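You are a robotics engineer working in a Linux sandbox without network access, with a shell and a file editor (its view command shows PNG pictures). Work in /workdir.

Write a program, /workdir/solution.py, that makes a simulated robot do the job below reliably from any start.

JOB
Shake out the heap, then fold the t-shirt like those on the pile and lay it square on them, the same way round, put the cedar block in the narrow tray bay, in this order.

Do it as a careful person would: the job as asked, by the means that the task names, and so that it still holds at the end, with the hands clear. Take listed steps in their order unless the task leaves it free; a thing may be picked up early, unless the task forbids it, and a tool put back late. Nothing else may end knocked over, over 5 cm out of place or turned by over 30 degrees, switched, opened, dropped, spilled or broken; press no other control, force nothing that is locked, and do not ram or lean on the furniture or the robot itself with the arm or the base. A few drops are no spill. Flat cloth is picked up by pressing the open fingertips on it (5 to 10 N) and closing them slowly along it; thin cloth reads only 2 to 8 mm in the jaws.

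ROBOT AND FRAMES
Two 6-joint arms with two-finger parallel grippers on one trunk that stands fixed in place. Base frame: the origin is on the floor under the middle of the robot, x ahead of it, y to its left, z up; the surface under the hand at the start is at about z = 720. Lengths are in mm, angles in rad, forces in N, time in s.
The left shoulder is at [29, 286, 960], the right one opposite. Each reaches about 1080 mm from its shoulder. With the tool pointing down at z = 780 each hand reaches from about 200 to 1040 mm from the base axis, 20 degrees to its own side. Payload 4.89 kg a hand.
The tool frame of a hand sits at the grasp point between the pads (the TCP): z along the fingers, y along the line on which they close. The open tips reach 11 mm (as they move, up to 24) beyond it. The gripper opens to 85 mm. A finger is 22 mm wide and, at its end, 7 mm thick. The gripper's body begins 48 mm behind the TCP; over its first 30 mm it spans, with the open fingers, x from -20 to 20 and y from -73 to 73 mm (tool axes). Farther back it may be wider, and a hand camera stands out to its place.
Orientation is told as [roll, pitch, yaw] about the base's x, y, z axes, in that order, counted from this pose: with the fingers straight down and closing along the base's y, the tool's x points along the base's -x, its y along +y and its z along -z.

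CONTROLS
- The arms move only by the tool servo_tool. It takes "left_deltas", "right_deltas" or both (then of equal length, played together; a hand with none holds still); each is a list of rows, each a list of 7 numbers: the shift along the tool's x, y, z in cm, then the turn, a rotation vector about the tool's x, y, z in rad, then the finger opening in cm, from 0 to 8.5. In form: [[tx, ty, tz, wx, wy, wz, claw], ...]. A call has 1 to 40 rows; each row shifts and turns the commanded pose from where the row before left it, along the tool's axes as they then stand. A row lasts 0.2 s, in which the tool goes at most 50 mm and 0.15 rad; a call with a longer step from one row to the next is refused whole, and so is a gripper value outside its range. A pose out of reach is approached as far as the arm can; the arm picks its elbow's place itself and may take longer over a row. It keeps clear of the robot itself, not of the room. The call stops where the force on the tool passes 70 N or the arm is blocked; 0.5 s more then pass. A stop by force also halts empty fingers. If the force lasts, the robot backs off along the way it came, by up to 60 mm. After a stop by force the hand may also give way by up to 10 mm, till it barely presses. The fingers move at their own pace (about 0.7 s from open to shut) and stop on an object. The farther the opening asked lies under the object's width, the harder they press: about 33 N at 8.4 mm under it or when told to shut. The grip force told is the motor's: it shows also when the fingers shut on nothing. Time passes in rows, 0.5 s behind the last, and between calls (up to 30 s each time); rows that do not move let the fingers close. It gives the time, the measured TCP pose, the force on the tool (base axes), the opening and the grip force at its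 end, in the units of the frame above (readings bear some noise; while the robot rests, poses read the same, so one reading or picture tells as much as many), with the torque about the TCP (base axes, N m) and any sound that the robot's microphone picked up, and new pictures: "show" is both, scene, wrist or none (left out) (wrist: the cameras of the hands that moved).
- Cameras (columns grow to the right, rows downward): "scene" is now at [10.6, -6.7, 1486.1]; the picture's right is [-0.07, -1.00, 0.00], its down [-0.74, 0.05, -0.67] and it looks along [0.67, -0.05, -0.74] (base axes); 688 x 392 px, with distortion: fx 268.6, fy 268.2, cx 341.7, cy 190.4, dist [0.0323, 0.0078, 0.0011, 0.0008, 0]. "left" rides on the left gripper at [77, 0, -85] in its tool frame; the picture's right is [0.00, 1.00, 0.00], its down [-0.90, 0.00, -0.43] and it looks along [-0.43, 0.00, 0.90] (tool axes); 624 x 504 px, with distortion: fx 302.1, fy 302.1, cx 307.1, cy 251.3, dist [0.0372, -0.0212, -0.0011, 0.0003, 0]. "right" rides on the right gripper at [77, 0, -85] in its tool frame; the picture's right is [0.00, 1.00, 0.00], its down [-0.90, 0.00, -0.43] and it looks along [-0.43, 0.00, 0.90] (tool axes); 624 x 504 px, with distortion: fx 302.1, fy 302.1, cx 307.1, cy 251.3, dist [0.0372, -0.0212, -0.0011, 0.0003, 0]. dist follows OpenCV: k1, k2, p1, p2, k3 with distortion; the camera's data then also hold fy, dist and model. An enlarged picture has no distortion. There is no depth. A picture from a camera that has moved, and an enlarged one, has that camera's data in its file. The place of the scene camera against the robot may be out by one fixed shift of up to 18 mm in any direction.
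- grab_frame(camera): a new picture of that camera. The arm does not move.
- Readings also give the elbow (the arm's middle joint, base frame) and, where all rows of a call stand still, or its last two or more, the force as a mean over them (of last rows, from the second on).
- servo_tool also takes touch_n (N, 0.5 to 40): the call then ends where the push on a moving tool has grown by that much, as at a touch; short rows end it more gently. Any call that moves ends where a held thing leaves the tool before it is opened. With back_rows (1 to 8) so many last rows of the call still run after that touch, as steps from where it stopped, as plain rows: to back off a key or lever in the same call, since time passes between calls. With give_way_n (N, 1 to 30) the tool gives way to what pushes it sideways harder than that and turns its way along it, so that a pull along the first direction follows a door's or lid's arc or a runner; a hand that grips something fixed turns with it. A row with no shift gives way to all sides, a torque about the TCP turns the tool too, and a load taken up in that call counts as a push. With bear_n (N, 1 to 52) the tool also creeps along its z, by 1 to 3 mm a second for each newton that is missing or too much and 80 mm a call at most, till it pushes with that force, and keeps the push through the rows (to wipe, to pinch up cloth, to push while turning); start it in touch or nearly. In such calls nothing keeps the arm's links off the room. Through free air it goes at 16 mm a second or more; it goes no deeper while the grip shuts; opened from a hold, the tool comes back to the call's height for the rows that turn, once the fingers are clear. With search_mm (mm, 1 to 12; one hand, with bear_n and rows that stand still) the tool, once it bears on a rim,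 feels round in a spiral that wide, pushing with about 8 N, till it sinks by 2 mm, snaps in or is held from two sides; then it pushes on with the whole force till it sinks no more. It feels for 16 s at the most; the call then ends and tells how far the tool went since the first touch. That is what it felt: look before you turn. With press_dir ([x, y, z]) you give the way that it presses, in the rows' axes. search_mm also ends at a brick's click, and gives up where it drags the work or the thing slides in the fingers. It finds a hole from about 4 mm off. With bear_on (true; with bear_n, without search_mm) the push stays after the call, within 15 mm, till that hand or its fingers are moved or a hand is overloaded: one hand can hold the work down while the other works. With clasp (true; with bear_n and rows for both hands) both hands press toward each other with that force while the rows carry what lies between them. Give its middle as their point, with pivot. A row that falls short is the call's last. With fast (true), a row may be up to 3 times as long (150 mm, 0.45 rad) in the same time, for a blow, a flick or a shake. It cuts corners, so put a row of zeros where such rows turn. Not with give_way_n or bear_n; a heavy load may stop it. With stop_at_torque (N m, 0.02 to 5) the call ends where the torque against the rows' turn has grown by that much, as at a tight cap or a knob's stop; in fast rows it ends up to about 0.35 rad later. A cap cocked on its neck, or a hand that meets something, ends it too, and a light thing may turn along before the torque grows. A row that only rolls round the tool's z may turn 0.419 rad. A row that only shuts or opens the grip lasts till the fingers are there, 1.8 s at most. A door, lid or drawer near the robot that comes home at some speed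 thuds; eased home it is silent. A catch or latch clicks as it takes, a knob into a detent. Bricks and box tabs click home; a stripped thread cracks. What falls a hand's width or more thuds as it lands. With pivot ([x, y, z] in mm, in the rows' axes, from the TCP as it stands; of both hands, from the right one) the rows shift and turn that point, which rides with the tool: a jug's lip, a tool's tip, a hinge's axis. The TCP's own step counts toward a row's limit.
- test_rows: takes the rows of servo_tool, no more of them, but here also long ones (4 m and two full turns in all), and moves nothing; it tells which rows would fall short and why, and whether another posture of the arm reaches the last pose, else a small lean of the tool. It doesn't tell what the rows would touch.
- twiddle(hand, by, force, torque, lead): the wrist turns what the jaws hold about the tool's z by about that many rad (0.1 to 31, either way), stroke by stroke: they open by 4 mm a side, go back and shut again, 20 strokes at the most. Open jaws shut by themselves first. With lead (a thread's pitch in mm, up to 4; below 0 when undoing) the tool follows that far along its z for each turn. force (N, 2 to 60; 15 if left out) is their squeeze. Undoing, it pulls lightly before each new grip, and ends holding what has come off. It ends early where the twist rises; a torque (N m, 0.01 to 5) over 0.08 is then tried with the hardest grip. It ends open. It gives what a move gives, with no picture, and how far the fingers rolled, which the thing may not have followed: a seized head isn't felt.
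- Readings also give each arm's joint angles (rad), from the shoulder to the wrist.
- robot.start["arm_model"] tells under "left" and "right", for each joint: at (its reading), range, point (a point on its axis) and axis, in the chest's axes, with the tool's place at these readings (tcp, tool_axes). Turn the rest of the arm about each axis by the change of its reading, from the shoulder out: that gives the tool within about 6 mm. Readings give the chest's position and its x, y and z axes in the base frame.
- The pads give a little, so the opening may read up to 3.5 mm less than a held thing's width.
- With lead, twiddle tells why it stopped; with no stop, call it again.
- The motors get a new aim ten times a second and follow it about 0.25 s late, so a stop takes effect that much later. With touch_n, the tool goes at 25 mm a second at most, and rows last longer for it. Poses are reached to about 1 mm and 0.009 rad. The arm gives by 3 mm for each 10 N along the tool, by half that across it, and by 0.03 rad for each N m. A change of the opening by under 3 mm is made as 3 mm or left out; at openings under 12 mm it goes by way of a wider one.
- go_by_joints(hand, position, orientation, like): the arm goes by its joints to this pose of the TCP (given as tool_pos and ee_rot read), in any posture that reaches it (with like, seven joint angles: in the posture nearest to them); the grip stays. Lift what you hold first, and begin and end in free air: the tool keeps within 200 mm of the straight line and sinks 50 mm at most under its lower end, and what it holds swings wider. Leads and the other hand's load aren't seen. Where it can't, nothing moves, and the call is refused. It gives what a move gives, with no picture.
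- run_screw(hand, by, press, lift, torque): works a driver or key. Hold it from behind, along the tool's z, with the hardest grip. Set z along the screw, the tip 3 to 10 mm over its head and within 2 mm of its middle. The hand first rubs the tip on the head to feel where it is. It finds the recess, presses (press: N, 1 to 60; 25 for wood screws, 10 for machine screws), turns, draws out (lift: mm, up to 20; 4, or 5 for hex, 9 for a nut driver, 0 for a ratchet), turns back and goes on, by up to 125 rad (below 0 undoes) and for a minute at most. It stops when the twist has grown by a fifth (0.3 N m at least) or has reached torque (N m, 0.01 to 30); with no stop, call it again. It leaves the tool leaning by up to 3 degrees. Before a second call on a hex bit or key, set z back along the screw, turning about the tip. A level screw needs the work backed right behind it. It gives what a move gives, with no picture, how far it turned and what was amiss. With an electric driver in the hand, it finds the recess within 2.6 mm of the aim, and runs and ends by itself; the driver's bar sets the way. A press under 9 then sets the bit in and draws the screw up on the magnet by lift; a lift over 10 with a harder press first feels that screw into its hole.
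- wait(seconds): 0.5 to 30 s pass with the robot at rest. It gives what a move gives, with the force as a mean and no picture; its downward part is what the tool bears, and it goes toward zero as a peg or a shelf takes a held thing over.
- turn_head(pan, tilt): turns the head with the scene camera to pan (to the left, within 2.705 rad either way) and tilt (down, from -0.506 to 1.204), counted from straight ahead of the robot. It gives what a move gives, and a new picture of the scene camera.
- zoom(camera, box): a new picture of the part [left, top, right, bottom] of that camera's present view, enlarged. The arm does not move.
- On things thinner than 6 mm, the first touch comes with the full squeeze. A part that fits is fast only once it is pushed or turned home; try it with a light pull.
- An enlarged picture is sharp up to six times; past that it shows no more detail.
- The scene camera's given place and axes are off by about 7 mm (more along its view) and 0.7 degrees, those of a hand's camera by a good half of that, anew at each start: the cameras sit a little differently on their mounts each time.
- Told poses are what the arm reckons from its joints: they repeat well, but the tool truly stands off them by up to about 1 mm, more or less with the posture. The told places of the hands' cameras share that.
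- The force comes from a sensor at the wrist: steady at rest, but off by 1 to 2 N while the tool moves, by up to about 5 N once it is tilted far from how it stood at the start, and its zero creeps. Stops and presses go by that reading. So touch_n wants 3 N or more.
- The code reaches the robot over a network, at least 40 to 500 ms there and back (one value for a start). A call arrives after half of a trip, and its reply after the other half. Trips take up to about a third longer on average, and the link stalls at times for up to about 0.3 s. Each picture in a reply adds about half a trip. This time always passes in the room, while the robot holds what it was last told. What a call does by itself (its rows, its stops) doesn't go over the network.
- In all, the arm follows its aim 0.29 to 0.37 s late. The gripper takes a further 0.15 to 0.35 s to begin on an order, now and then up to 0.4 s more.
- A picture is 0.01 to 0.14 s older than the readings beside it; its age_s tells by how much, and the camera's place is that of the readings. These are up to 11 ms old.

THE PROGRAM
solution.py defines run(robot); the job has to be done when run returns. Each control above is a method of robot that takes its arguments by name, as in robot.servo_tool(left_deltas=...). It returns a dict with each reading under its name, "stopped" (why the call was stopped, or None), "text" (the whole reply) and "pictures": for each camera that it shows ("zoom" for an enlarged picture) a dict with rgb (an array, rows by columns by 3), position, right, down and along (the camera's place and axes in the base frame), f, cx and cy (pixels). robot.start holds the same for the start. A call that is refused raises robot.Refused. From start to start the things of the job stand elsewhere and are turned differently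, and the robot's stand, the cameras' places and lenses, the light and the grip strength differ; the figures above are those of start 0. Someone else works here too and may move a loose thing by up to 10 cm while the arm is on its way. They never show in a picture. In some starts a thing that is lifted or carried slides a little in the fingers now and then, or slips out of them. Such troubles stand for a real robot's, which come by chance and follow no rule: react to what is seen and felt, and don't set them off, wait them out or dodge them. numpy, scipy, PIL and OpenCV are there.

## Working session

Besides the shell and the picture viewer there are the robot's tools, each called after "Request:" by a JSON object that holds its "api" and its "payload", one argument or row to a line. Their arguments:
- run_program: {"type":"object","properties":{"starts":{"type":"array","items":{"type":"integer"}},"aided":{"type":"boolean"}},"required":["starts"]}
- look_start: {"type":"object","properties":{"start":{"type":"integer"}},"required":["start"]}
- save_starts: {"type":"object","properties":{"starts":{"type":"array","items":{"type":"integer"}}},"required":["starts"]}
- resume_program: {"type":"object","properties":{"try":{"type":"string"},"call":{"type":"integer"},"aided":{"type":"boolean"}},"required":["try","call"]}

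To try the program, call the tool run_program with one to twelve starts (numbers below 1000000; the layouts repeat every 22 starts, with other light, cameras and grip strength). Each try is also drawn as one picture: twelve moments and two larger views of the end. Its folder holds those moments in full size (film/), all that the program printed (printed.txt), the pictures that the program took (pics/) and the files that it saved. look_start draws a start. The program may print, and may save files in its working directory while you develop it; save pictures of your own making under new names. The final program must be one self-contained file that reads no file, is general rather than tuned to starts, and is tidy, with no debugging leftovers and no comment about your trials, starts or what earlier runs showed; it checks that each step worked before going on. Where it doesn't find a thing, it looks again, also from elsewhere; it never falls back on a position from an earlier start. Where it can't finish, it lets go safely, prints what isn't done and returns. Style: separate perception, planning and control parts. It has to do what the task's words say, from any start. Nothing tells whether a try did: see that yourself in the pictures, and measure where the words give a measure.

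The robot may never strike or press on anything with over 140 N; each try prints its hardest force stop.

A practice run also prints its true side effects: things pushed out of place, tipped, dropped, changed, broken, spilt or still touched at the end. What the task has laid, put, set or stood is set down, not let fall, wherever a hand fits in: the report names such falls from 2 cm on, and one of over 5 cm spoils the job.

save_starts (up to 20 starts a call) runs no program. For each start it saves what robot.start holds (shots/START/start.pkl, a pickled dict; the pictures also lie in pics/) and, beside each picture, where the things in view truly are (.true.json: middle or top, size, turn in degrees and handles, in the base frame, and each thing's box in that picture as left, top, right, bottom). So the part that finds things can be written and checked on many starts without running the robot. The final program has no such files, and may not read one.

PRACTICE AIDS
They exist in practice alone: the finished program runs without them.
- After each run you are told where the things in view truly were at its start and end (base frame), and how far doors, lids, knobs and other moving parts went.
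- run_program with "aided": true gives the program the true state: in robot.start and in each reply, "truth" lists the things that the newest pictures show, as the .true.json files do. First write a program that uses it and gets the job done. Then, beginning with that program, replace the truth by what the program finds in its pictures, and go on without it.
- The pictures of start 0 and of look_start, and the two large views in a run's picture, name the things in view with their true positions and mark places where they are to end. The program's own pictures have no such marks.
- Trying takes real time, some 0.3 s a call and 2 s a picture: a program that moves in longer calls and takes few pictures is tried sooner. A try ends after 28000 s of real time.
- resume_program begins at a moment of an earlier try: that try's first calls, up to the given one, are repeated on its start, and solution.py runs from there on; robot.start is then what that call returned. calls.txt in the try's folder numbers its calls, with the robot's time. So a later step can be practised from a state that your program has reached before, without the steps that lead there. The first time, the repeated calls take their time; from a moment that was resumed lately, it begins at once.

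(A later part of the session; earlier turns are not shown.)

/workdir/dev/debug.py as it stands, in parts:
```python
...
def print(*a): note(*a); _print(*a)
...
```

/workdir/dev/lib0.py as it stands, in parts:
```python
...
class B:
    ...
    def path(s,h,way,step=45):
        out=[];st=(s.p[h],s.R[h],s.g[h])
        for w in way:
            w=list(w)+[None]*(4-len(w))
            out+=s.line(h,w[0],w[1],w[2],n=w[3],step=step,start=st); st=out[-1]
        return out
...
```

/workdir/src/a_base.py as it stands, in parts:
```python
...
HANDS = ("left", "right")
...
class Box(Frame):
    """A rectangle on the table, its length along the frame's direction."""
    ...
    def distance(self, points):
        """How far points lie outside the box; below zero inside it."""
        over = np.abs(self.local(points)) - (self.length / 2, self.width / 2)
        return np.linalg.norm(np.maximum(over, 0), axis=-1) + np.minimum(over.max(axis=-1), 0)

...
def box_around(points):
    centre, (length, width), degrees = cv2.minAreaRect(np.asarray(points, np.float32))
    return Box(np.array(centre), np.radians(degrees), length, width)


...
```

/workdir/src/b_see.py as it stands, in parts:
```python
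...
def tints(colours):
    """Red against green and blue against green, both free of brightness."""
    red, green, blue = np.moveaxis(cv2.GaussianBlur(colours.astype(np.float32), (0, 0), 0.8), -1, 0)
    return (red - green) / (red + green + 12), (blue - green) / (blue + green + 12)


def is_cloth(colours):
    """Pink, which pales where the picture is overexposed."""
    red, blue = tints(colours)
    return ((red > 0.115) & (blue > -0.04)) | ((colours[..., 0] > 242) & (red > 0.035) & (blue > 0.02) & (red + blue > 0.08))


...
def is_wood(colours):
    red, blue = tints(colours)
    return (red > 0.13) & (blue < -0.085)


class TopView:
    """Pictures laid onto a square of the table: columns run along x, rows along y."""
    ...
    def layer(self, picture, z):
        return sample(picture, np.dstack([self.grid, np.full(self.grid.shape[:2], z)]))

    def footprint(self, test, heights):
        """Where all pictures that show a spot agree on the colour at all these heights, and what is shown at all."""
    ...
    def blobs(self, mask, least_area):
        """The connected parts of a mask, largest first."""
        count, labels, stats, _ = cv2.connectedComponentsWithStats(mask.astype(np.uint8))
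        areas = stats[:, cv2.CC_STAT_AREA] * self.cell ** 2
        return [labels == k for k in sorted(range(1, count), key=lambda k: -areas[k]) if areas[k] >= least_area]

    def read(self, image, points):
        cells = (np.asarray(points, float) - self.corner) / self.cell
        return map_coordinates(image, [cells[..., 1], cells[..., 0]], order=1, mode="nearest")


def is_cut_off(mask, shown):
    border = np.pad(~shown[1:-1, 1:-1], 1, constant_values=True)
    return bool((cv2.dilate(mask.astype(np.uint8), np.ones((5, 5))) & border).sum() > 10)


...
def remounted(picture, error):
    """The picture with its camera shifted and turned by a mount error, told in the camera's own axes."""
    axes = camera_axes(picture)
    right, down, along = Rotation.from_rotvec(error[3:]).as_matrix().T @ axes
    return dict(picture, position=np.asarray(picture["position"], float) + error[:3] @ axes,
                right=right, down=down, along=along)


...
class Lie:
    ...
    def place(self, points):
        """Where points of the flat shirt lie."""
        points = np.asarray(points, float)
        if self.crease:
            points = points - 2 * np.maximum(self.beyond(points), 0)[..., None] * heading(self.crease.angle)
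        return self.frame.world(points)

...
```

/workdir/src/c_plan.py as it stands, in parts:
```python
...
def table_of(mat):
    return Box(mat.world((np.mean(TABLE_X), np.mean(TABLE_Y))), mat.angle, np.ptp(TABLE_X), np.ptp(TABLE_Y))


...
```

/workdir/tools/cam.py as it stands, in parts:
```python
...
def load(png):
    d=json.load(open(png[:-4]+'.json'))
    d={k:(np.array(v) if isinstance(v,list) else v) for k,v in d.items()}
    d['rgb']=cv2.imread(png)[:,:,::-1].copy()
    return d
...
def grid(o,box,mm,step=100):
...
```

```bash
cd /workdir && cat dev/tops.py; cat dev/debug.py; cat dev/var1.py; ls runs/018_start27/ | head -50; ls runs/018_start27/pics | tail -30; tail -30 runs/018_start27/log.txt
```

```text
exec(open('dev/ld.py').read())
ims=[];labs=[]
for a in sys.argv[2:]:
    d,k=a.split(':'); r=look(glob.glob(f'runs/{d.replace("_","_start")}/'+(f'stack{int(k[1:]):02d}.pkl' if k[0]=='s' else f'top{int(k):02d}.pkl'))[0]); pile=Box(**r['pile']); T=r['truth']
    g=np.arange(-190,190,1.0); U,V=np.meshgrid(-g,-g,indexing='ij'); W=pile.world(np.dstack([U,V]))
    im=sample(r['pics'][0],np.dstack([W,np.full(U.shape,780.)]))[0][:,:,::-1].copy()
    def px(p): l=pile.local(np.array(p)[...,:2]); return np.round(np.stack([190-l[...,1],190-l[...,0]],-1)).astype(np.int32)
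    cv2.polylines(im,[px(replace(pile,length=244,width=215).corners())],True,(0,255,255),1)
    t=T.get('pink t-shirt')
    if t:
        cv2.polylines(im,[px(t['corners'])],True,(0,255,0),1)
        for q in t['own_corners']: cv2.circle(im,tuple(px(q).tolist()),3,(255,0,0),-1)
        print(a,'centre',pile.local(t['centre'][:2]).round(),'corners',pile.local(np.array(t['corners'])[:,:2]).round().tolist(),{k:v for k,v in t.items() if k not in('centre','corners','own_corners','name','box')})
    ims.append(im); labs.append(a)
mont(ims,'v/l.png',int(sys.argv[1]),1.0,labs)

# ======== debug layer (not part of the final program)
import pickle as _pk, time as _tm, traceback as _tb
_S={'n':0,'t0':_tm.time(),'truth':None}
def note(*a):
    with open('log.txt','a') as f: f.write(' '.join(str(x) for x in a)+'\n')
_print=print
def print(*a): note(*a); _print(*a)
class _Spy:
    def __init__(s,r): s._r=r; s.start=r.start; s.Refused=r.Refused; _S['calls']=0; _S['time']=r.start['time']; s.keep(r.start)
    def keep(s,o):
        for t in o.get('truth') or []: _S.setdefault('T',{})[t['name']]=t
    def __getattr__(s,k):
        f=getattr(s._r,k)
        def g(**kw):
            o=f(**kw); _S['calls']+=1; _S['time']=o.get('time',_S['time']); s.keep(o)
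            if k=='servo_tool':
                with open('moves.txt','a') as m: m.write('%d t%.1f n%d %s %s\n'%(_S['calls'],o['time'],len(kw.get('left_deltas') or kw.get('right_deltas')),' '.join('%s%s F%s o%.1f g%.0f'%(h[0].upper(),np.round(o[h+'_tool_pos']).astype(int).tolist(),o[h+'_ft_force'],o[h+'_opening'],o[h+'_finger_force']) for h in HANDS if h+'_deltas' in kw),(o['stopped'] or '')[:90]+' '.join(l for l in o['text'].split('\n') if 'reach' in l or 'short' in l or 'sound' in l or 'heard' in l)[:200]))
            return o
        return g
def _wrap(cls,name,after=None,quiet=False):
    if not hasattr(cls,name): return
    f=getattr(cls,name)
    def g(self,*a,**k):
        if not quiet: note('> %s c%d t%.0f r%.0f'%(name,_S['calls'],_S['time'],_tm.time()-_S['t0']))
        r=f(self,*a,**k)
        if after: after(self,r,*a,**k)
        return r
    setattr(cls,name,g)
_fc=find_cloth
def find_cloth(view,table,tray,*a,**k):
    c=_fc(view,table,tray,*a,**k); _S['n']+=1
    t=_S.get('T',{}).get('pink t-shirt')
    rec=dict(pics=[{k:(v if k!='rgb' else cv2.imencode('.jpg',v[:,:,::-1],[1,97])[1]) for k,v in p.items()} for p in view.pictures],centre=view.corner+len(view.grid)*view.cell/2,reach=len(view.grid)*view.cell/2,table=table.__dict__,tray=tray.__dict__,truth=t,call=_S['calls'],released=_S.get('rel'))
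    _pk.dump(rec,open('look%02d.pkl'%_S['n'],'wb'))
    note('  look%d c%d area %s'%(_S['n'],_S['calls'],c and round(c.area/1000)),'cut' if c and c.cut_off else '',t and 'open %.2f top %.0f'%(t['lies_open'],t['top_z']-720))
    return c
def _place(s,r,*a):
    T=_S.get('T',{})
    note('  cal',{h:(e*[1,1,1,500,500,500]).round(1).tolist() for h,e in s.eyes.errors.items()},'mat',s.mat.origin.round(),round(s.mat.length),round(s.mat.width),'work',s.work.origin.round(),round(s.work.angle,2))
    note('  pile',s.pile.origin.round(),round(np.degrees(s.pile.angle)),round(s.pile.length),round(s.pile.width),'bay',s.tray.world((-143,0)).round(),T.get('narrow tray bay',{}).get('top'),T.get('folded pink t-shirt',{}).get('centre'),'block',s.block and s.block.origin.round(),T.get('cedar block',{}).get('centre'))
    _pk.dump(dict(err=s.eyes.errors,**{k:(v.__dict__ if isinstance(v,Frame) else v) for k,v in s.__dict__.items() if k not in('arms','eyes')}),open('place.pkl','wb'))
_wrap(Workplace,'__init__',_place)
for _n in('take_heap','take_tip','take_tail','take_pair','put_down','trail','lay_away','lay_by_hem','lay_toward_robot','change_hands'): _wrap(Spreader,_n)
_wrap(Spreader,'hang',lambda s,r,*a,**k:note('  span',round(r)),True)
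_wrap(Spreader,'release',lambda s,r:_S.update(rel=s.released),True)
_wrap(ShirtFit,'flat',lambda s,r:note('  flat %.3f'%r.misfit,r.frame.origin.round(),round(np.degrees(r.frame.angle)),'print',s.cloth.shows_print()),True)
_wrap(ShirtFit,'creased',lambda s,r,h:r and note('  creased %.3f'%r.misfit,r.crease.origin.round(),round(np.degrees(r.crease.angle))),True)
_wrap(Arms,'pinch',lambda s,r,p,*a,**k:note('  pinch',{h[0]:(s.gap(h),p[h].xy.round().tolist(),round(norm(p[h].lean),2)) for h in p}),True)
for _n in('slide','fold_side','fold_across','tuck_in'): _wrap(Folder,_n)
for _n in('stack','take_off','lay','slide_tray','return_tray'): _wrap(Stacker,_n)
for _n in('take','pass_on','carry_to_bay','set_down'): _wrap(BlockMover,_n)
def _bx(b): return b and '%s a%.0f %.0fx%.0f'%(b.origin.round(),np.degrees(b.angle),b.length,b.width)
def _tr(name):
    t=_S.get('T',{}).get(name); return t and {k:v for k,v in t.items() if k not in('name','box')}
_wrap(BlockMover,'find',lambda s,r:note('  block',_bx(r),_tr('cedar block')),True)
_wrap(TrayTrip,'plan',lambda s,r:note('  trip',[_bx(b) for b in r[0]],round(r[1],2)),True)
_ck=Folder.checked
def _checked(cloth,angle,length,name):
    b=measure_folded(cloth,angle); note('  ',name,_bx(b),'fill%.2f'%(cloth.area/b.length/b.width),'out%.0f'%b.distance(cloth.outline).max()); return _ck(cloth,angle,length,name)
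Folder.checked=staticmethod(_checked)
_ms=measure_stack
def measure_stack(*a):
    _S['m']=_S.get('m',0)+1; _keep(a[0],'stack%02d.pkl'%_S['m'],pile=a[1].__dict__,tray=a[1].__dict__,table=a[1].__dict__)
    r=_ms(*a); note('STACK over %.0f out %.0f print %.0f top %s'%(r[0],r[1],r[2],(_tr('pink t-shirt') or {}).get('top_z'))); return r
_mf=measure_flat
def measure_flat(*a):
    r=_mf(*a); note('  flaw %.0f'%r[1]); return r
def _keep(view,name,**k):
    _pk.dump(dict(pics=[{k:(v if k!='rgb' else cv2.imencode('.jpg',v[:,:,::-1],[1,97])[1]) for k,v in p.items()} for p in view.pictures],centre=view.corner+len(view.grid)*view.cell/2,reach=len(view.grid)*view.cell/2,truth=dict(_S.get('T',{})),call=_S['calls'],**k),open(name,'wb'))
def _trayseen(s,r):
    _S['k']=_S.get('k',0)+1; _keep(r,'top%02d.pkl'%_S['k'],pile=s.pile.__dict__,tray=s.tray.__dict__,table=s.table.__dict__)
    note('  top%d tray'%_S['k'],_bx(s.tray),'pile',_bx(s.pile),'shirt',_tr('pink t-shirt'))
_wrap(Workplace,'look_at_tray',_trayseen,True)
_wrap(Workplace,'look_at_pile',lambda s,r:note('  tray',_bx(s.tray),'pile',_bx(s.pile),(_tr('folded pink t-shirt') or {}).get('centre')),True)
_hp=hangs_print_toward
def hangs_print_toward(*a):
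    r=_hp(*a); note('  print toward',r); return r
_run=run
def run(robot):
    try:
        if '_variant' in globals(): _variant(robot)
        globals().get('_experiment',_run)(_Spy(robot))
    except Exception: note(_tb.format_exc())
    note('end c%d t%.0f r%.0f'%(_S['calls'],_S['time'],_tm.time()-_S['t0']))

def _variant(robot):
    Spreader.ROUNDS=10
    put_shirt_on_pile.__defaults__=(2,)
calls.txt
film
film.png
log.txt
look01.pkl
look02.pkl
look03.pkl
look04.pkl
look05.pkl
look06.pkl
look07.pkl
look08.pkl
look09.pkl
look10.pkl
moves.txt
pics
place.pkl
printed.txt
solution.py
stack01.pkl
top01.pkl
top02.pkl
top03.pkl
top04.pkl
top05.pkl
top06.pkl
top07.pkl
top08.pkl
200_right.json
200_right.png
202_right.json
202_right.png
207_right.json
207_right.png
209_right.json
209_right.png
211_right.json
211_right.png
215_right.json
215_right.png
217_right.json
217_right.png
220_right.json
220_right.png
224_right.json
224_right.png
226_right.json
226_right.png
228_right.json
228_right.png
233_right.json
233_right.png
235_right.json
235_right.png
237_right.json
237_right.png
241_right.json
241_right.png
the block is tried again after: the block is not where it was
> set_down c160 t363 r2374
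  top3 tray [ 639. -379.] a-23 350x245 pile [ 665. -387.] a-24 228x207 shirt None
  block [501. 330.] a70 65x28 None
> take c166 t375 r2389
the block is tried again after: the block is not where it was
> set_down c168 t378 r2393
  top4 tray [ 639. -379.] a-23 350x245 pile [ 665. -387.] a-24 228x207 shirt None
  block [502. 330.] a70 65x27 None
> take c174 t389 r2403
the block is tried again after: the block is not where it was
> set_down c176 t392 r2406
  top5 tray [ 639. -379.] a-23 350x245 pile [ 665. -387.] a-24 228x207 shirt None
  block [501. 330.] a70 65x28 None
> take c182 t404 r2418
the block is tried again after: the block is not where it was
> set_down c184 t407 r2421
  top6 tray [ 639. -380.] a-23 350x245 pile [ 665. -388.] a-24 228x207 shirt None
  block [502. 330.] a70 65x28 None
> take c190 t419 r2435
the block is tried again after: the block is not where it was
> set_down c192 t423 r2439
  top7 tray [ 639. -379.] a-23 350x245 pile [ 665. -387.] a-24 228x207 shirt None
  block [502. 329.] a70 65x27 None
> take c198 t434 r2455
the block is tried again after: the block is not where it was
> set_down c200 t437 r2459
  top8 tray [ 639. -379.] a-23 350x245 pile [ 665. -387.] a-24 228x207 shirt None
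not done: the block is not in the narrow bay
end c205 t447 r2472
```

```bash
cd /workdir && ls runs/018_start*/stack*.pkl; cat dev/brief.py
```

```text
runs/018_start24/stack01.pkl
runs/018_start25/stack01.pkl
runs/018_start26/stack01.pkl
runs/018_start26/stack02.pkl
runs/018_start27/stack01.pkl
runs/018_start28/stack01.pkl
runs/018_start29/stack01.pkl
runs/018_start31/stack01.pkl
runs/018_start32/stack01.pkl
runs/018_start34/stack01.pkl
runs/018_start42/stack01.pkl
import sys,glob,re
for d in sorted(glob.glob(f'runs/{sys.argv[1]}_start*'),key=lambda d:int(re.findall(r'start(\d+)',d)[0])):
    n=re.findall(r'start(\d+)',d)[0]
    if len(sys.argv)>2 and n not in sys.argv[2:]: continue
    out=[]
    for l in open(glob.glob(d+'/**/log.txt',recursive=True)[0]):
        l=l.strip(); w=l.split()
        if not w: continue
        if w[0]=='>': out.append({'take_heap':'HEAP','take_tip':'TIP','take_tail':'TAIL','lay_away':'AWAY','tuck_in':'TUCK','take_off':'OFF','lay_by_hem':'HEM','change_hands':'CHG','fold_side':'SIDE','fold_across':'CROSS','slide_tray':'TRAY','lay':'LAY','put_down':'PUT','slide':'SLIDE','take':'BLK'}.get(w[1],''))
        elif w[0].startswith('look'): out.append(f"[{w[0][4:]}:a{w[3]}]")
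        elif w[0]=='flat': out.append('f'+w[1][1:4]+('P' if w[-1]=='True' else ''))
        elif w[0]=='creased': out.append('c'+w[1][1:4])
        elif w[0]=='span': out.append('s'+w[1])
        elif w[0]=='flaw': out.append('flaw'+w[1])
        elif w[0] in('strip','packet'): out.append(w[0]+' '+' '.join(w[-3:]))
        elif w[0]=='print': out.append('pt'+w[-1][0])
        elif w[0] in('cal','pile','pinch','tray','trip','down','block','variant') or w[0].startswith('top'): pass
        else: out.append('<'+l[:110]+'>')
    print(n+':',' '.join(x for x in out if x))
```

```bash
cd /workdir && python3 dev/brief.py 018 | cut -c1-900; python3 dev/tops.py 4 018_24:s1 018_25:s1 018_26:s1 018_26:s2 018_27:s1 018_28:s1 018_29:s1 018_31:s1 018_32:s1 018_34:s1 018_42:s1; cp v/l.png v/stacks.png; python3 -c "
import cv2,numpy as np
ims=[cv2.imread('runs/018_start27/pics/%s_right.png'%k) for k in (233,235)]
cv2.imwrite('v/b.png',np.hstack(ims))"
```

```text
23: [1:a29] f3.8 HEAP TAIL [2:a52] TAIL [3:a88] AWAY s547 [4:a92] f.23 c.20 AWAY s376 [5:a113] f.12P c.25 TIP TAIL [6:a59] AWAY s568 [7:a110] f.41 c.08 TIP TAIL [8:a78] AWAY s532 [9:a131] f.69 c.05 HEM s334 ptF CHG [10:a77] s325 [11:a164] f.12 flaw16 flaw16 SIDE <this attempt at the shirt ends: a hand fell short of its pose> PUT <this attempt at the shirt ends: a hand fell short of its pose> PUT <not done: the shirt is not on the pile, and the block is not in the bay> <the hands stay short of their rest: a hand fell short of its pose> <end c144 t323 r2602>
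24: [1:a28] f4.3 HEAP TAIL [2:a59] TAIL [3:a72] AWAY s521 [4:a122] f.92 c.07 AWAY s528 [5:a125] f.82 c.04 HEM s334 ptT [6:a157] f.17 flaw23 AWAY s407 [7:a115] f.05 c.12 HEM s334 ptT [8:a164] f.12 flaw16 flaw16 SIDE [9:a130] SIDE [10:a90] strip 470x193 fill0.99 out10 CROSS [11:a45] packet 241x195 fill0.97 out3 TRAY LAY <STACK over 18 out 8 print 12 top None> PUT TRAY BLK BLK <the block is tried again after: stopped in row 23 (right hand): the held thing left the tool; the commanded po> <end c188 t423 r2672>
25: [1:a28] f4.2 HEAP TAIL [2:a48] TAIL [3:a72] AWAY s568 [4:a112] f.24 c.12 TIP TAIL [5:a77] AWAY s529 [6:a66] f.03 c.97 TIP TAIL [7:a80] AWAY s570 [8:a117] f.14 c.05 AWAY s509 [9:a128] f.74 c.07 HEM s342 ptF CHG [10:a86] s344 [11:a147] f.35 AWAY s420 [12:a154] f.25 flaw60 c.16 HEM s351 ptT [13:a152] f.26 flaw57 AWAY s407 [14:a147] f.33 c.18 HEM s349 ptT [15:a152] f.27 flaw74 AWAY s485 <this attempt at the shirt ends: the shirt could not be spread flat> PUT [16:a157] f.18 flaw53 AWAY s533 [17:a133] f.66 c.05 HEM s345 ptT [18:a167] f.11 flaw19 flaw19 SLIDE [19:a170] f.11 flaw16 SIDE [20:a138] SIDE [21:a98] strip 480x205 fill1.00 out7 CROSS [22:a49] packet 244x205 fill0.99 out7 TRAY LAY <STACK over 10 out 6 print 5 top None> PUT TRAY BLK BLK <end c325 t724 r4259>
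26: [1:a29] f3.9 HEAP TAIL [2:a42] TAIL [3:a72] AWAY s506 [4:a102] f.65 c.12 AWAY s541 [5:a130] f.72 c.06 HEM s327 ptF CHG [6:a100] s323 [7:a161] f.14 flaw8 flaw8 SIDE [8:a133] SIDE [9:a93] strip 469x200 fill0.99 out12 CROSS [10:a48] packet 229x213 fill0.97 out12 TRAY LAY <STACK over 20 out 15 print 11 top None> OFF PUT TRAY [11:a28] f3.9 HEAP TAIL [12:a52] TAIL [13:a62] AWAY s525 [14:a92] f.15 c.15 TIP TAIL [15:a71] AWAY s570 [16:a114] f.23 c.05 AWAY s505 [17:a125] f.84 c.06 HEM s328 ptT [18:a159] f.16 flaw23 AWAY s425 [19:a148] f.31 c.11 HEM s334 ptT [20:a161] f.15 flaw30 AWAY s427 [21:a156] f.21 flaw47 c.11 HEM s332 ptT [22:a163] f.12 flaw24 flaw24 SIDE [23:a127] SIDE [24:a89] strip 453x199 fill0.99 out9 CROSS [25:a44] packet 226x202 fill0.95 out3 TRAY LAY <STACK over 7 out 6 print 14 top None> PUT TRAY BLK <end c371 t908 r4977>
27: [1:a23] f7.8 HEAP TAIL [2:a46] TAIL [3:a66] AWAY s570 [4:a110] f.32 c.06 AWAY s542 [5:a124] f.85 c.08 HEM s333 ptF CHG [6:a96] s321 [7:a161] f.12 flaw13 flaw13 SIDE [8:a134] SIDE [9:a96] strip 468x208 fill0.99 out9 CROSS [10:a49] packet 234x213 fill0.98 out8 TRAY LAY <STACK over 13 out 8 print 8 top None> PUT TRAY BLK <the block is tried again after: the block is not where it was> BLK <the block is tried again after: the block is not where it was> BLK <the block is tried again after: the block is not where it was> BLK <the block is tried again after: the block is not where it was> BLK <the block is tried again after: the block is not where it was> BLK <the block is tried again after: the block is not where it was> BLK <the block is tried again after: the block is not where it was> <not done: the block is not in the narrow bay> <end c205 t447 r2472>
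28: [1:a28] f4.2 HEAP TAIL [2:a53] TAIL [3:a72] AWAY s538 [4:a120] f.13 c.09 TIP TAIL [5:a78] AWAY s529 [6:a129] f.74 c.05 AWAY s554 [7:a132] f.66 c.07 HEM s337 ptF CHG [8:a83] s345 [9:a153] f.20 flaw36 AWAY s505 [10:a136] f.60 c.05 HEM s324 ptT [11:a165] f.11 flaw11 flaw11 SIDE [12:a132] SIDE [13:a93] strip 473x197 fill1.00 out10 CROSS [14:a47] packet 234x206 fill0.98 out4 TRAY LAY <STACK over 15 out 12 print 18 top None> PUT TRAY BLK <end c214 t520 r3187>
29: [1:a29] f3.4 HEAP TAIL [2:a54] TAIL [3:a73] AWAY s549 [4:a90] f.25 c.19 AWAY s380 [5:a120] f.93 c.24 HEM s331 ptT [6:a149] f.29P HEM s351 ptT [7:a147] f.33P HEM s333 ptT [8:a145] f.34P HEM s354 ptF CHG [9:a73] s362 [10:a137] f.54 AWAY s456 [11:a140] f.49 c.15 HEM s339 ptT [12:a160] f.17 flaw38 AWAY s445 [13:a143] f.47 c.07 HEM s346 ptT <this attempt at the shirt ends: the shirt could not be spread flat> PUT [14:a158] f.19 flaw36 AWAY s465 [15:a150] f.27 flaw56 c.12 HEM s342 ptT [16:a159] f.17 flaw33 AWAY s452 [17:a143] f.47 c.08 HEM s338 ptT [18:a162] f.14 flaw28 AWAY s434 [19:a143] f.46 c.08 HEM s344 ptT [20:a163] f.13 flaw23 flaw23 SIDE [21:a129] SIDE [22:a90] strip 457x197 fill1.00 out25 CROSS [23:a43] packet 232x197 fill0.95 out5 TRAY LAY <STACK over 13 out 11 print 151 top None> PUT TRAY <not done: the shirt is on the pile, but does not lie as neatly as asked> BLK <end c347 t759
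30: [1:a28] f4.4 HEAP TAIL [2:a47] TAIL [3:a46] AWAY s524 [4:a77] f.15 c.54 TIP TAIL [5:a75] AWAY s544 [6:a97] f.96 c.13 AWAY s379 [7:a119] f.99 c.18 HEM s337 ptT [8:a141] f.43 AWAY s411 [9:a146] f.37 c.19 HEM s357 ptT [10:a152] f.28 flaw58 AWAY s436 [11:a152] f.28 flaw61 c.13 HEM s352 ptT [12:a155] f.24 flaw42 AWAY s448 [13:a138] f.54 c.14 HEM s346 ptT <this attempt at the shirt ends: the shirt could not be spread flat> PUT [14:a157] f.21 flaw32 AWAY s444 [15:a150] f.32 c.13 HEM s351 ptT [16:a154] f.24 flaw42 AWAY s438 [17:a150] f.32 c.15 HEM s353 ptT [18:a155] f.24 flaw43 AWAY s438 [19:a146] f.37 c.18 HEM s360 ptT [20:a148] f.32 AWAY s445 [21:a148] f.35 c.18 HEM s358 ptT [22:a153] f.27 flaw56 AWAY s445 [23:a146] f.36 c.20 HEM s355 ptT <this attempt at the shirt ends: the shirt could not be spread flat> PUT <not done: the shirt is not on the pile, and the block is not in the bay> <end c
31: [1:a28] f4.4 HEAP TAIL [2:a56] TAIL [3:a68] AWAY s559 [4:a108] f.49P c.11 AWAY s561 [5:a131] f.68 c.05 HEM s340 ptT [6:a163] f.14 flaw9 flaw9 SIDE [7:a130] SIDE [8:a90] strip 478x191 fill0.98 out10 CROSS [9:a45] packet 239x193 fill0.98 out6 TRAY LAY <STACK over 10 out 8 print 10 top None> PUT TRAY BLK BLK <end c158 t347 r2120>
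32: [1:a28] f4.3 HEAP TAIL [2:a57] TAIL [3:a68] AWAY s539 [4:a128] f.77 c.04 AWAY s555 [5:a135] f.62 c.03 HEM s344 ptT [6:a166] f.11 flaw7 flaw7 SIDE [7:a133] SIDE [8:a95] strip 484x199 fill0.98 out8 CROSS [9:a48] packet 239x203 fill0.99 out7 TRAY LAY <STACK over 10 out 9 print 9 top None> PUT TRAY BLK BLK <end c158 t399 r2377>
34: [1:a29] f3.6 HEAP TAIL [2:a44] TAIL [3:a63] AWAY s542 [4:a98] f.95 c.11 HEM s338 ptF CHG [5:a85] s341 <spreading goes on after: a hand fell short of its pose> PUT [6:a143] f.40 AWAY s400 [7:a128] f.80 c.12 HEM s352 ptT <spreading goes on after: a hand fell short of its pose> PUT [8:a153] f.25 flaw29 HEM s337 ptT <spreading goes on after: a hand fell short of its pose> PUT [9:a158] f.20 flaw19 AWAY s419 [10:a140] f.51 c.10 HEM s345 ptT <spreading goes on after: a hand fell short of its pose> PUT [11:a157] f.21 flaw29 AWAY s420 [12:a142] f.48 c.06 HEM s332 ptT <spreading goes on after: a hand fell short of its pose> PUT [13:a157] f.20 flaw26 AWAY s396 <this attempt at the shirt ends: the shirt could not be spread flat> PUT [14:a147] f.34 AWAY s471 [15:a117] f.02 c.10 HEM s332 ptT <spreading goes on after: a hand fell short of its pose> PUT [16:a167] f.11 flaw11 flaw11 SIDE [17:a132] SI
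42: [1:a30] f3.3 HEAP TAIL [2:a48] TAIL [3:a86] AWAY s569 [4:a94] f.09 c.13 AWAY s377 [5:a117] f.02P c.22 HEM s342 ptF CHG [6:a86] s355 [7:a140] f.46 HEM s346 ptT [8:a143] f.39 HEM s344 ptT [9:a145] f.37 AWAY s446 [10:a119] f.00 c.09 HEM s330 ptT [11:a164] f.13 flaw10 flaw10 SIDE [12:a136] SIDE [13:a101] strip 475x216 fill0.99 out9 CROSS [14:a51] packet 236x219 fill0.98 out6 TRAY LAY <STACK over 13 out 8 print 15 top None> PUT TRAY BLK <end c221 t473 r3074>
```

View /workdir/v/stacks.png

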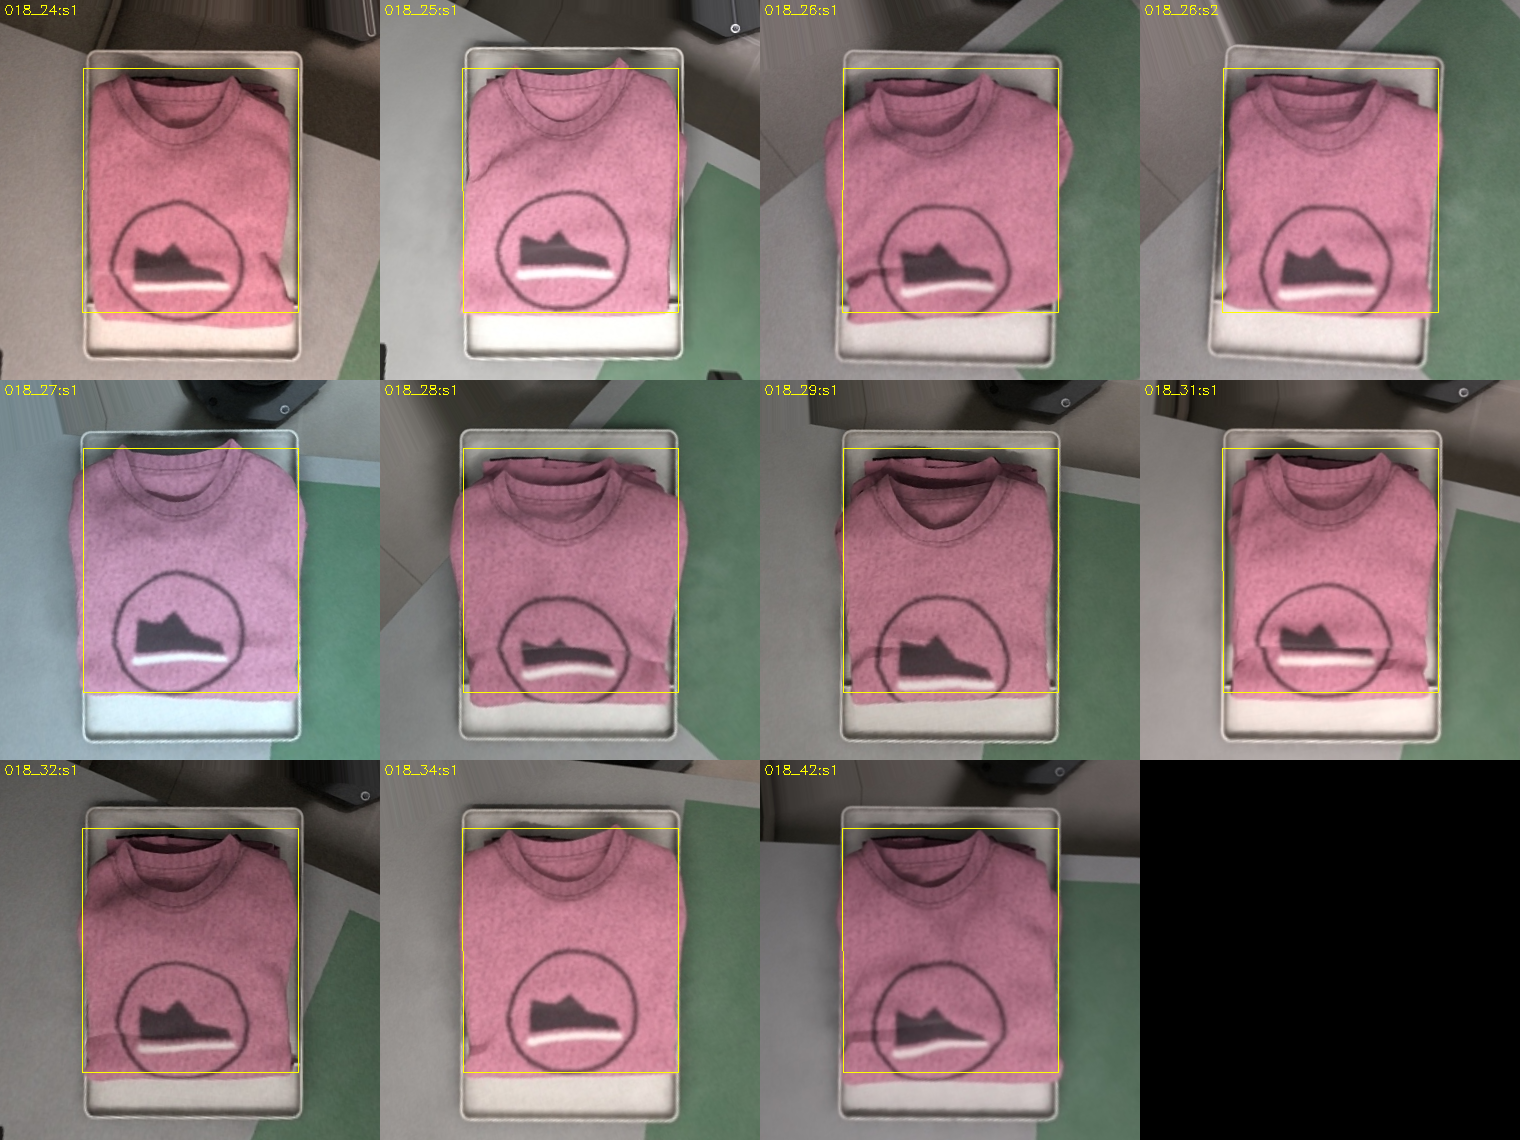

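View /workdir/v/b.png

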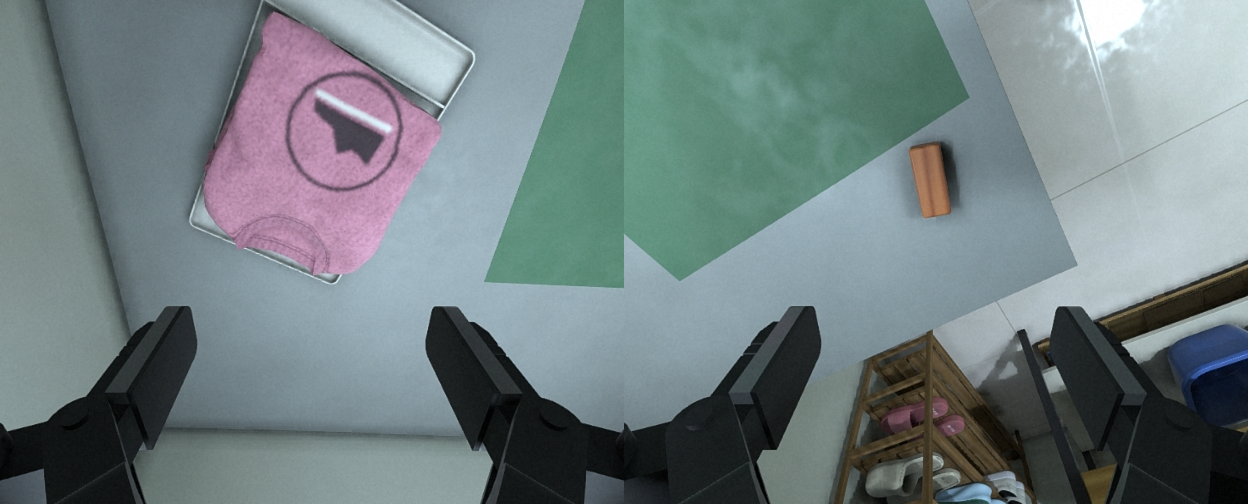

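```bash
cd /workdir && cat dev/ld.py; cat > /tmp/t.py <<'E'
exec(open('dev/ld.py').read())
import json,pickle
P=pickle.load(open('runs/018_start27/place.pkl','rb'))
j=json.load(open('runs/018_start27/pics/237_right.json')); print(j)
im=cv2.imread('runs/018_start27/pics/237_right.png')
pic=dict(j,rgb=im[:,:,::-1].copy(),hand='right')
pic={k:(np.array(v) if isinstance(v,list) else v) for k,v in pic.items()}
pic=remounted(pic,P['err']['right'])
v=TopView([pic],np.array([502,330.]),200,1.0)
wood,shown=v.footprint(is_wood,[722,740])
for p in v.blobs(wood,100): b=box_around(v.grid[p]); print(b,is_cut_off(p,shown))
r,b=tints(pic['rgb'])
m=is_wood(pic['rgb'])
cv2.imwrite('v/b.png',np.hstack([im,np.dstack([m*255]*3).astype(np.uint8)]))
E
python3 /tmp/t.py
```

```text
import sys,pickle,json,time,glob,os
exec(''.join(open(f'/workdir/src/{n}.py').read() for n in('a_base','b_see','c_plan','d_ctrl','e_job')))
sys.path.insert(0,'/workdir/tools'); from mont import mont
def pic(f,hand=None):
    d=json.load(open(f[:-4]+'.json')); d['rgb']=cv2.imread(f)[:,:,::-1].copy()
    for h in HANDS:
        if h in os.path.basename(f): d['hand']=h
    for k in('position','right','down','along'): d[k]=np.array(d[k],float)
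    return d
def truth(s):
    return {t['name']:t for c in('scene','left','right') for t in json.load(open(f'/workdir/shots/{s%22}/pics/000_{c}.true.json'))['things']}
def look(f):
    r=pickle.load(open(f,'rb'))
    for p in r['pics']: p['rgb']=cv2.imdecode(p['rgb'],1)[:,:,::-1].copy()
    r['table']=Box(**r['table']); r['tray']=Box(**r['tray'])
    r['view']=TopView(r['pics'],r['centre'],r['reach'])
    return r
def ortho(view,z=TABLE_Z+3,k=None):
    acc=np.zeros(view.grid.shape[:2]+(3,));n=np.zeros(view.grid.shape[:2])
    for i,p in enumerate(view.pictures):
        if k is not None and i!=k: continue
        c,f=view.layer(p,z); acc+=c*f[...,None]; n+=f
    return (acc/np.maximum(n,1)[...,None]).astype(np.uint8)[:,:,::-1].copy()
def poly(im,view,pts,col,closed=True):
    cv2.polylines(im,[np.round((np.asarray(pts)-view.corner)/view.cell*16).astype(np.int32)],closed,col,1,cv2.LINE_AA,4)
def upright(im): return np.ascontiguousarray(im.transpose(1,0,2)[::-1,::-1])
{'position': [429.4, 356.6, 930.6], 'right': [0.3436, 0.9391, -0.0018], 'down': [0.8483, -0.3096, 0.4297], 'along': [0.4029, -0.1491, -0.903], 'f': 302.1, 'cx': 307.1, 'cy': 251.3, 'fy': 302.1, 'dist': [0.0372, -0.0212, -0.0011, 0.0003, 0], 'model': 'radial', 'age_s': 0.027}
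Box(origin=array([496.37197876, 345.3475647 ]), angle=np.float64(0.9964914966737071), length=43.26255798339844, width=10.321773529052734) False
```

View /workdir/v/b.png

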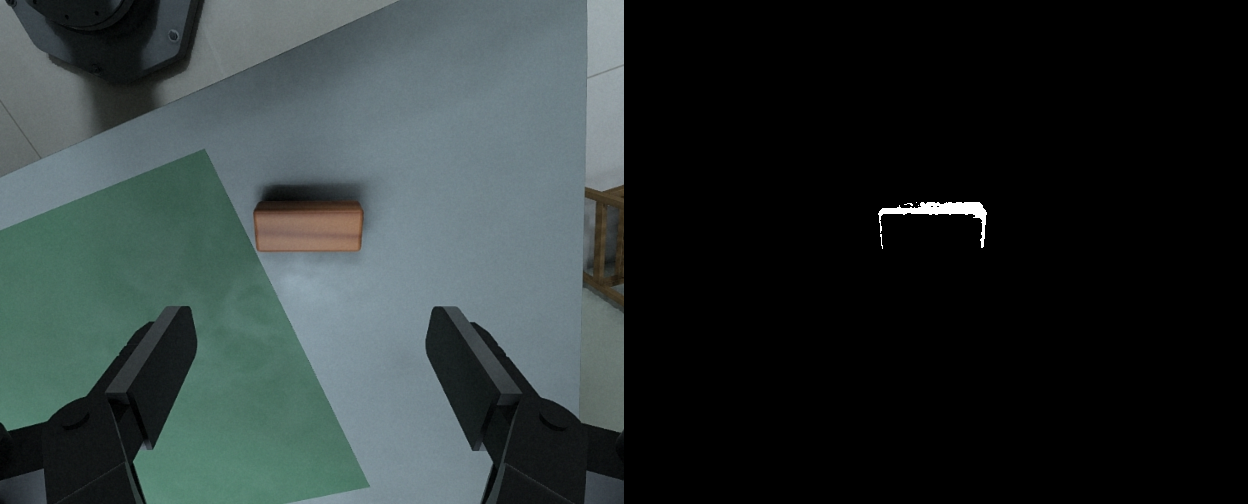

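```bash
cd /workdir && cat > /tmp/t.py <<'E'
exec(open('dev/ld.py').read())
# colour statistics of table, mat, block and cloth in the calibration pictures of each start
import re
rows=[]
seen=set()
for d in sorted(glob.glob('runs/01[0-9]_start*'),reverse=True):
    n=int(re.findall(r'start(\d+)',d)[0])
    if n in seen or not os.path.exists(d+'/place.pkl'): continue
    P=pickle.load(open(d+'/place.pkl','rb'))
    if 'mat' not in P or 'block' not in P or not P['block']: continue
    seen.add(n)
    mat=Box(**P['mat']); blk=Box(**P['block']); table=table_of(mat)
    for hand in HANDS:
        fs=sorted(glob.glob(d+f'/pics/*_{hand}.png'))
        fs=[f for f in fs if int(os.path.basename(f)[:3])>0][:3]
        acc={'table':[],'mat':[],'block':[],'cloth':[]}
        for f in fs:
            p=remounted(pic(f),P['err'][hand]); v=TopView([p],mat.origin,560,2.0)
            c,free=v.layer(p,720); r,b=tints(c); cl=is_cloth(c); cl2=cv2.dilate(cl.astype(np.uint8),np.ones((25,25)))>0
            m=free&(table.distance(v.grid)<-20)&(mat.distance(v.grid)>20)&~cl2&(blk.distance(v.grid)>40); acc['table'].append(np.c_[r[m],b[m]])
            m=free&(mat.distance(v.grid)<-20)&~cl2&(blk.distance(v.grid)>40); acc['mat'].append(np.c_[r[m],b[m]])
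            m=free&(cv2.erode(cl.astype(np.uint8),np.ones((9,9)))>0)&(mat.distance(v.grid)<0); acc['cloth'].append(np.c_[r[m],b[m]])
            c,free=v.layer(p,742); r,b=tints(c); m=free&(blk.distance(v.grid)<-7); acc['block'].append(np.c_[r[m],b[m]])
        out=[]
        for k,a in acc.items():
            a=np.vstack(a) if a else np.zeros((0,2))
            out.append('%s %s'%(k,np.round(np.median(a,0)*100).astype(int) if len(a) else None))
        print(n,hand[0],*out)
E
python3 /tmp/t.py
```

```text
42 l table [1 1] mat [-11  -7] block [ 24 -16] cloth [22  8]
42 r table [1 1] mat [-11  -8] block [ 26 -20] cloth [21  8]
34 l table [0 0] mat [-11  -8] block [ 23 -17] cloth [22  7]
34 r table [ 1 -1] mat [-11 -10] block [ 26 -21] cloth [20  6]
32 l table [1 0] mat [-10  -9] block [ 24 -17] cloth [21  7]
32 r table [ 1 -1] mat [-11 -10] block [ 26 -21] cloth [21  7]
31 l table [-1  1] mat [-12  -8] block [ 22 -16] cloth [20  8]
31 r table [ 2 -1] mat [-10  -9] block [ 26 -20] cloth [22  7]
30 l table [ 1 -1] mat [-10  -9] block [ 24 -18] cloth [21  6]
30 r table [0 0] mat [-12  -9] block [ 24 -20] cloth [19  7]
29 l table [0 1] mat [-11  -7] block [ 24 -16] cloth [21  8]
29 r table [ 1 -1] mat [-11 -10] block [ 25 -21] cloth [20  6]
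28 l table [ 0 -2] mat [-12 -10] block [ 21 -15] cloth [20  6]
28 r table [-1  0] mat [-13  -9] block [ 23 -19] cloth [19  7]
27 l table [-1  0] mat [-13  -9] block [ 21 -17] cloth [18  7]
27 r table [-6  3] mat [-19  -6] block [ 18 -17] cloth [14 10]
26 l table [1 0] mat [-10  -9] block [ 22 -12] cloth [21  7]
26 r table [2 0] mat [-10  -8] block [ 26 -19] cloth [22  8]
25 l table [ 2 -3] mat [-10 -12] block [ 24 -20] cloth [22  4]
25 r table [ 0 -1] mat [-12  -9] block [ 24 -20] cloth [19  6]
24 l table [ 3 -1] mat [ -9 -10] block [ 26 -19] cloth [23  6]
24 r table [ 4 -2] mat [ -7 -11] block [ 29 -22] cloth [24  5]
23 l table [1 0] mat [-11  -9] block [ 23 -14] cloth [21  7]
23 r table [ 0 -2] mat [-12 -10] block [ 25 -21] cloth [20  5]
7 l table [-1  1] mat [-13  -8] block [ 21 -14] cloth [17  8]
7 r table [-1  1] mat [-14  -8] block [ 22 -18] cloth [17  8]
9 l table [3 0] mat [-9 -9] block [ 25 -17] cloth [23  7]
9 r table [ 4 -1] mat [ -8 -10] block [ 27 -21] cloth [23  6]
5 l table [ 4 -1] mat [ -8 -10] block [ 26 -18] cloth [24  6]
5 r table [ 2 -1] mat [-10  -9] block [ 26 -19] cloth [22  7]
3 l table [-1 -1] mat [-13 -10] block [ 21 -18] cloth [18  5]
3 r table [ 0 -1] mat [-12 -10] block [ 25 -22] cloth [20  6]
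20 l table [0 0] mat [-12  -8] block [ 23 -16] cloth [20  8]
20 r table [0 0] mat [-12  -8] block [ 24 -20] cloth [19  7]
19 l table [ 2 -2] mat [-10 -11] block [ 24 -19] cloth [22  5]
19 r table [ 0 -1] mat [-12 -10] block [ 24 -21] cloth [20  6]
17 l table [0 1] mat [-11  -7] block [ 24 -15] cloth [21  9]
17 r table [1 2] mat [-11  -7] block [ 25 -18] cloth [20  9]
15 l table [ 2 -2] mat [-10 -11] block [ 25 -20] cloth [22  5]
15 r table [ 1 -1] mat [-11 -10] block [ 25 -21] cloth [21  5]
13 l table [0 0] mat [-12  -8] block [ 22 -15] cloth [19  7]
13 r table [1 1] mat [-11  -8] block [ 23 -18] cloth [20  7]
11 l table [ 2 -3] mat [ -9 -11] block [ 24 -18] cloth [22  5]
11 r table [ 2 -2] mat [-10 -11] block [ 27 -23] cloth [22  5]
1 l table [-1  1] mat [-13  -8] block [ 21 -14] cloth [19  8]
1 r table [0 0] mat [-12  -9] block [ 25 -20] cloth [20  7]
0 l table [-1  0] mat [-13  -8] block [ 22 -17] cloth [19  8]
0 r table [ 0 -1] mat [-12 -10] block [ 24 -21] cloth [20  6]
8 l table [ 3 -2] mat [ -8 -11] block [ 26 -20] cloth [23  5]
8 r table [ 2 -1] mat [-10 -10] block [ 26 -21] cloth [21  6]
6 l table [0 1] mat [-12  -7] block [ 22 -14] cloth [19  8]
6 r table [0 2] mat [-12  -7] block [ 24 -18] cloth [19  8]
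4 l table [-1  0] mat [-13  -9] block [ 20 -13] cloth [19  7]
4 r table [ 0 -1] mat [-12 -10] block [ 24 -20] cloth [20  7]
2 l table [ 0 -1] mat [-12 -10] block [ 24 -19] cloth [20  6]
2 r table [ 1 -2] mat [-12 -11] block [ 26 -23] cloth [21  5]
18 l table [ 2 -1] mat [-10  -9] block [ 25 -18] cloth [22  6]
18 r table [1 0] mat [-11  -8] block [ 25 -19] cloth [21  8]
16 l table [ 2 -1] mat [ -9 -10] block [ 26 -19] cloth [22  6]
16 r table [ 1 -1] mat [-11  -9] block [ 26 -21] cloth [21  7]
```

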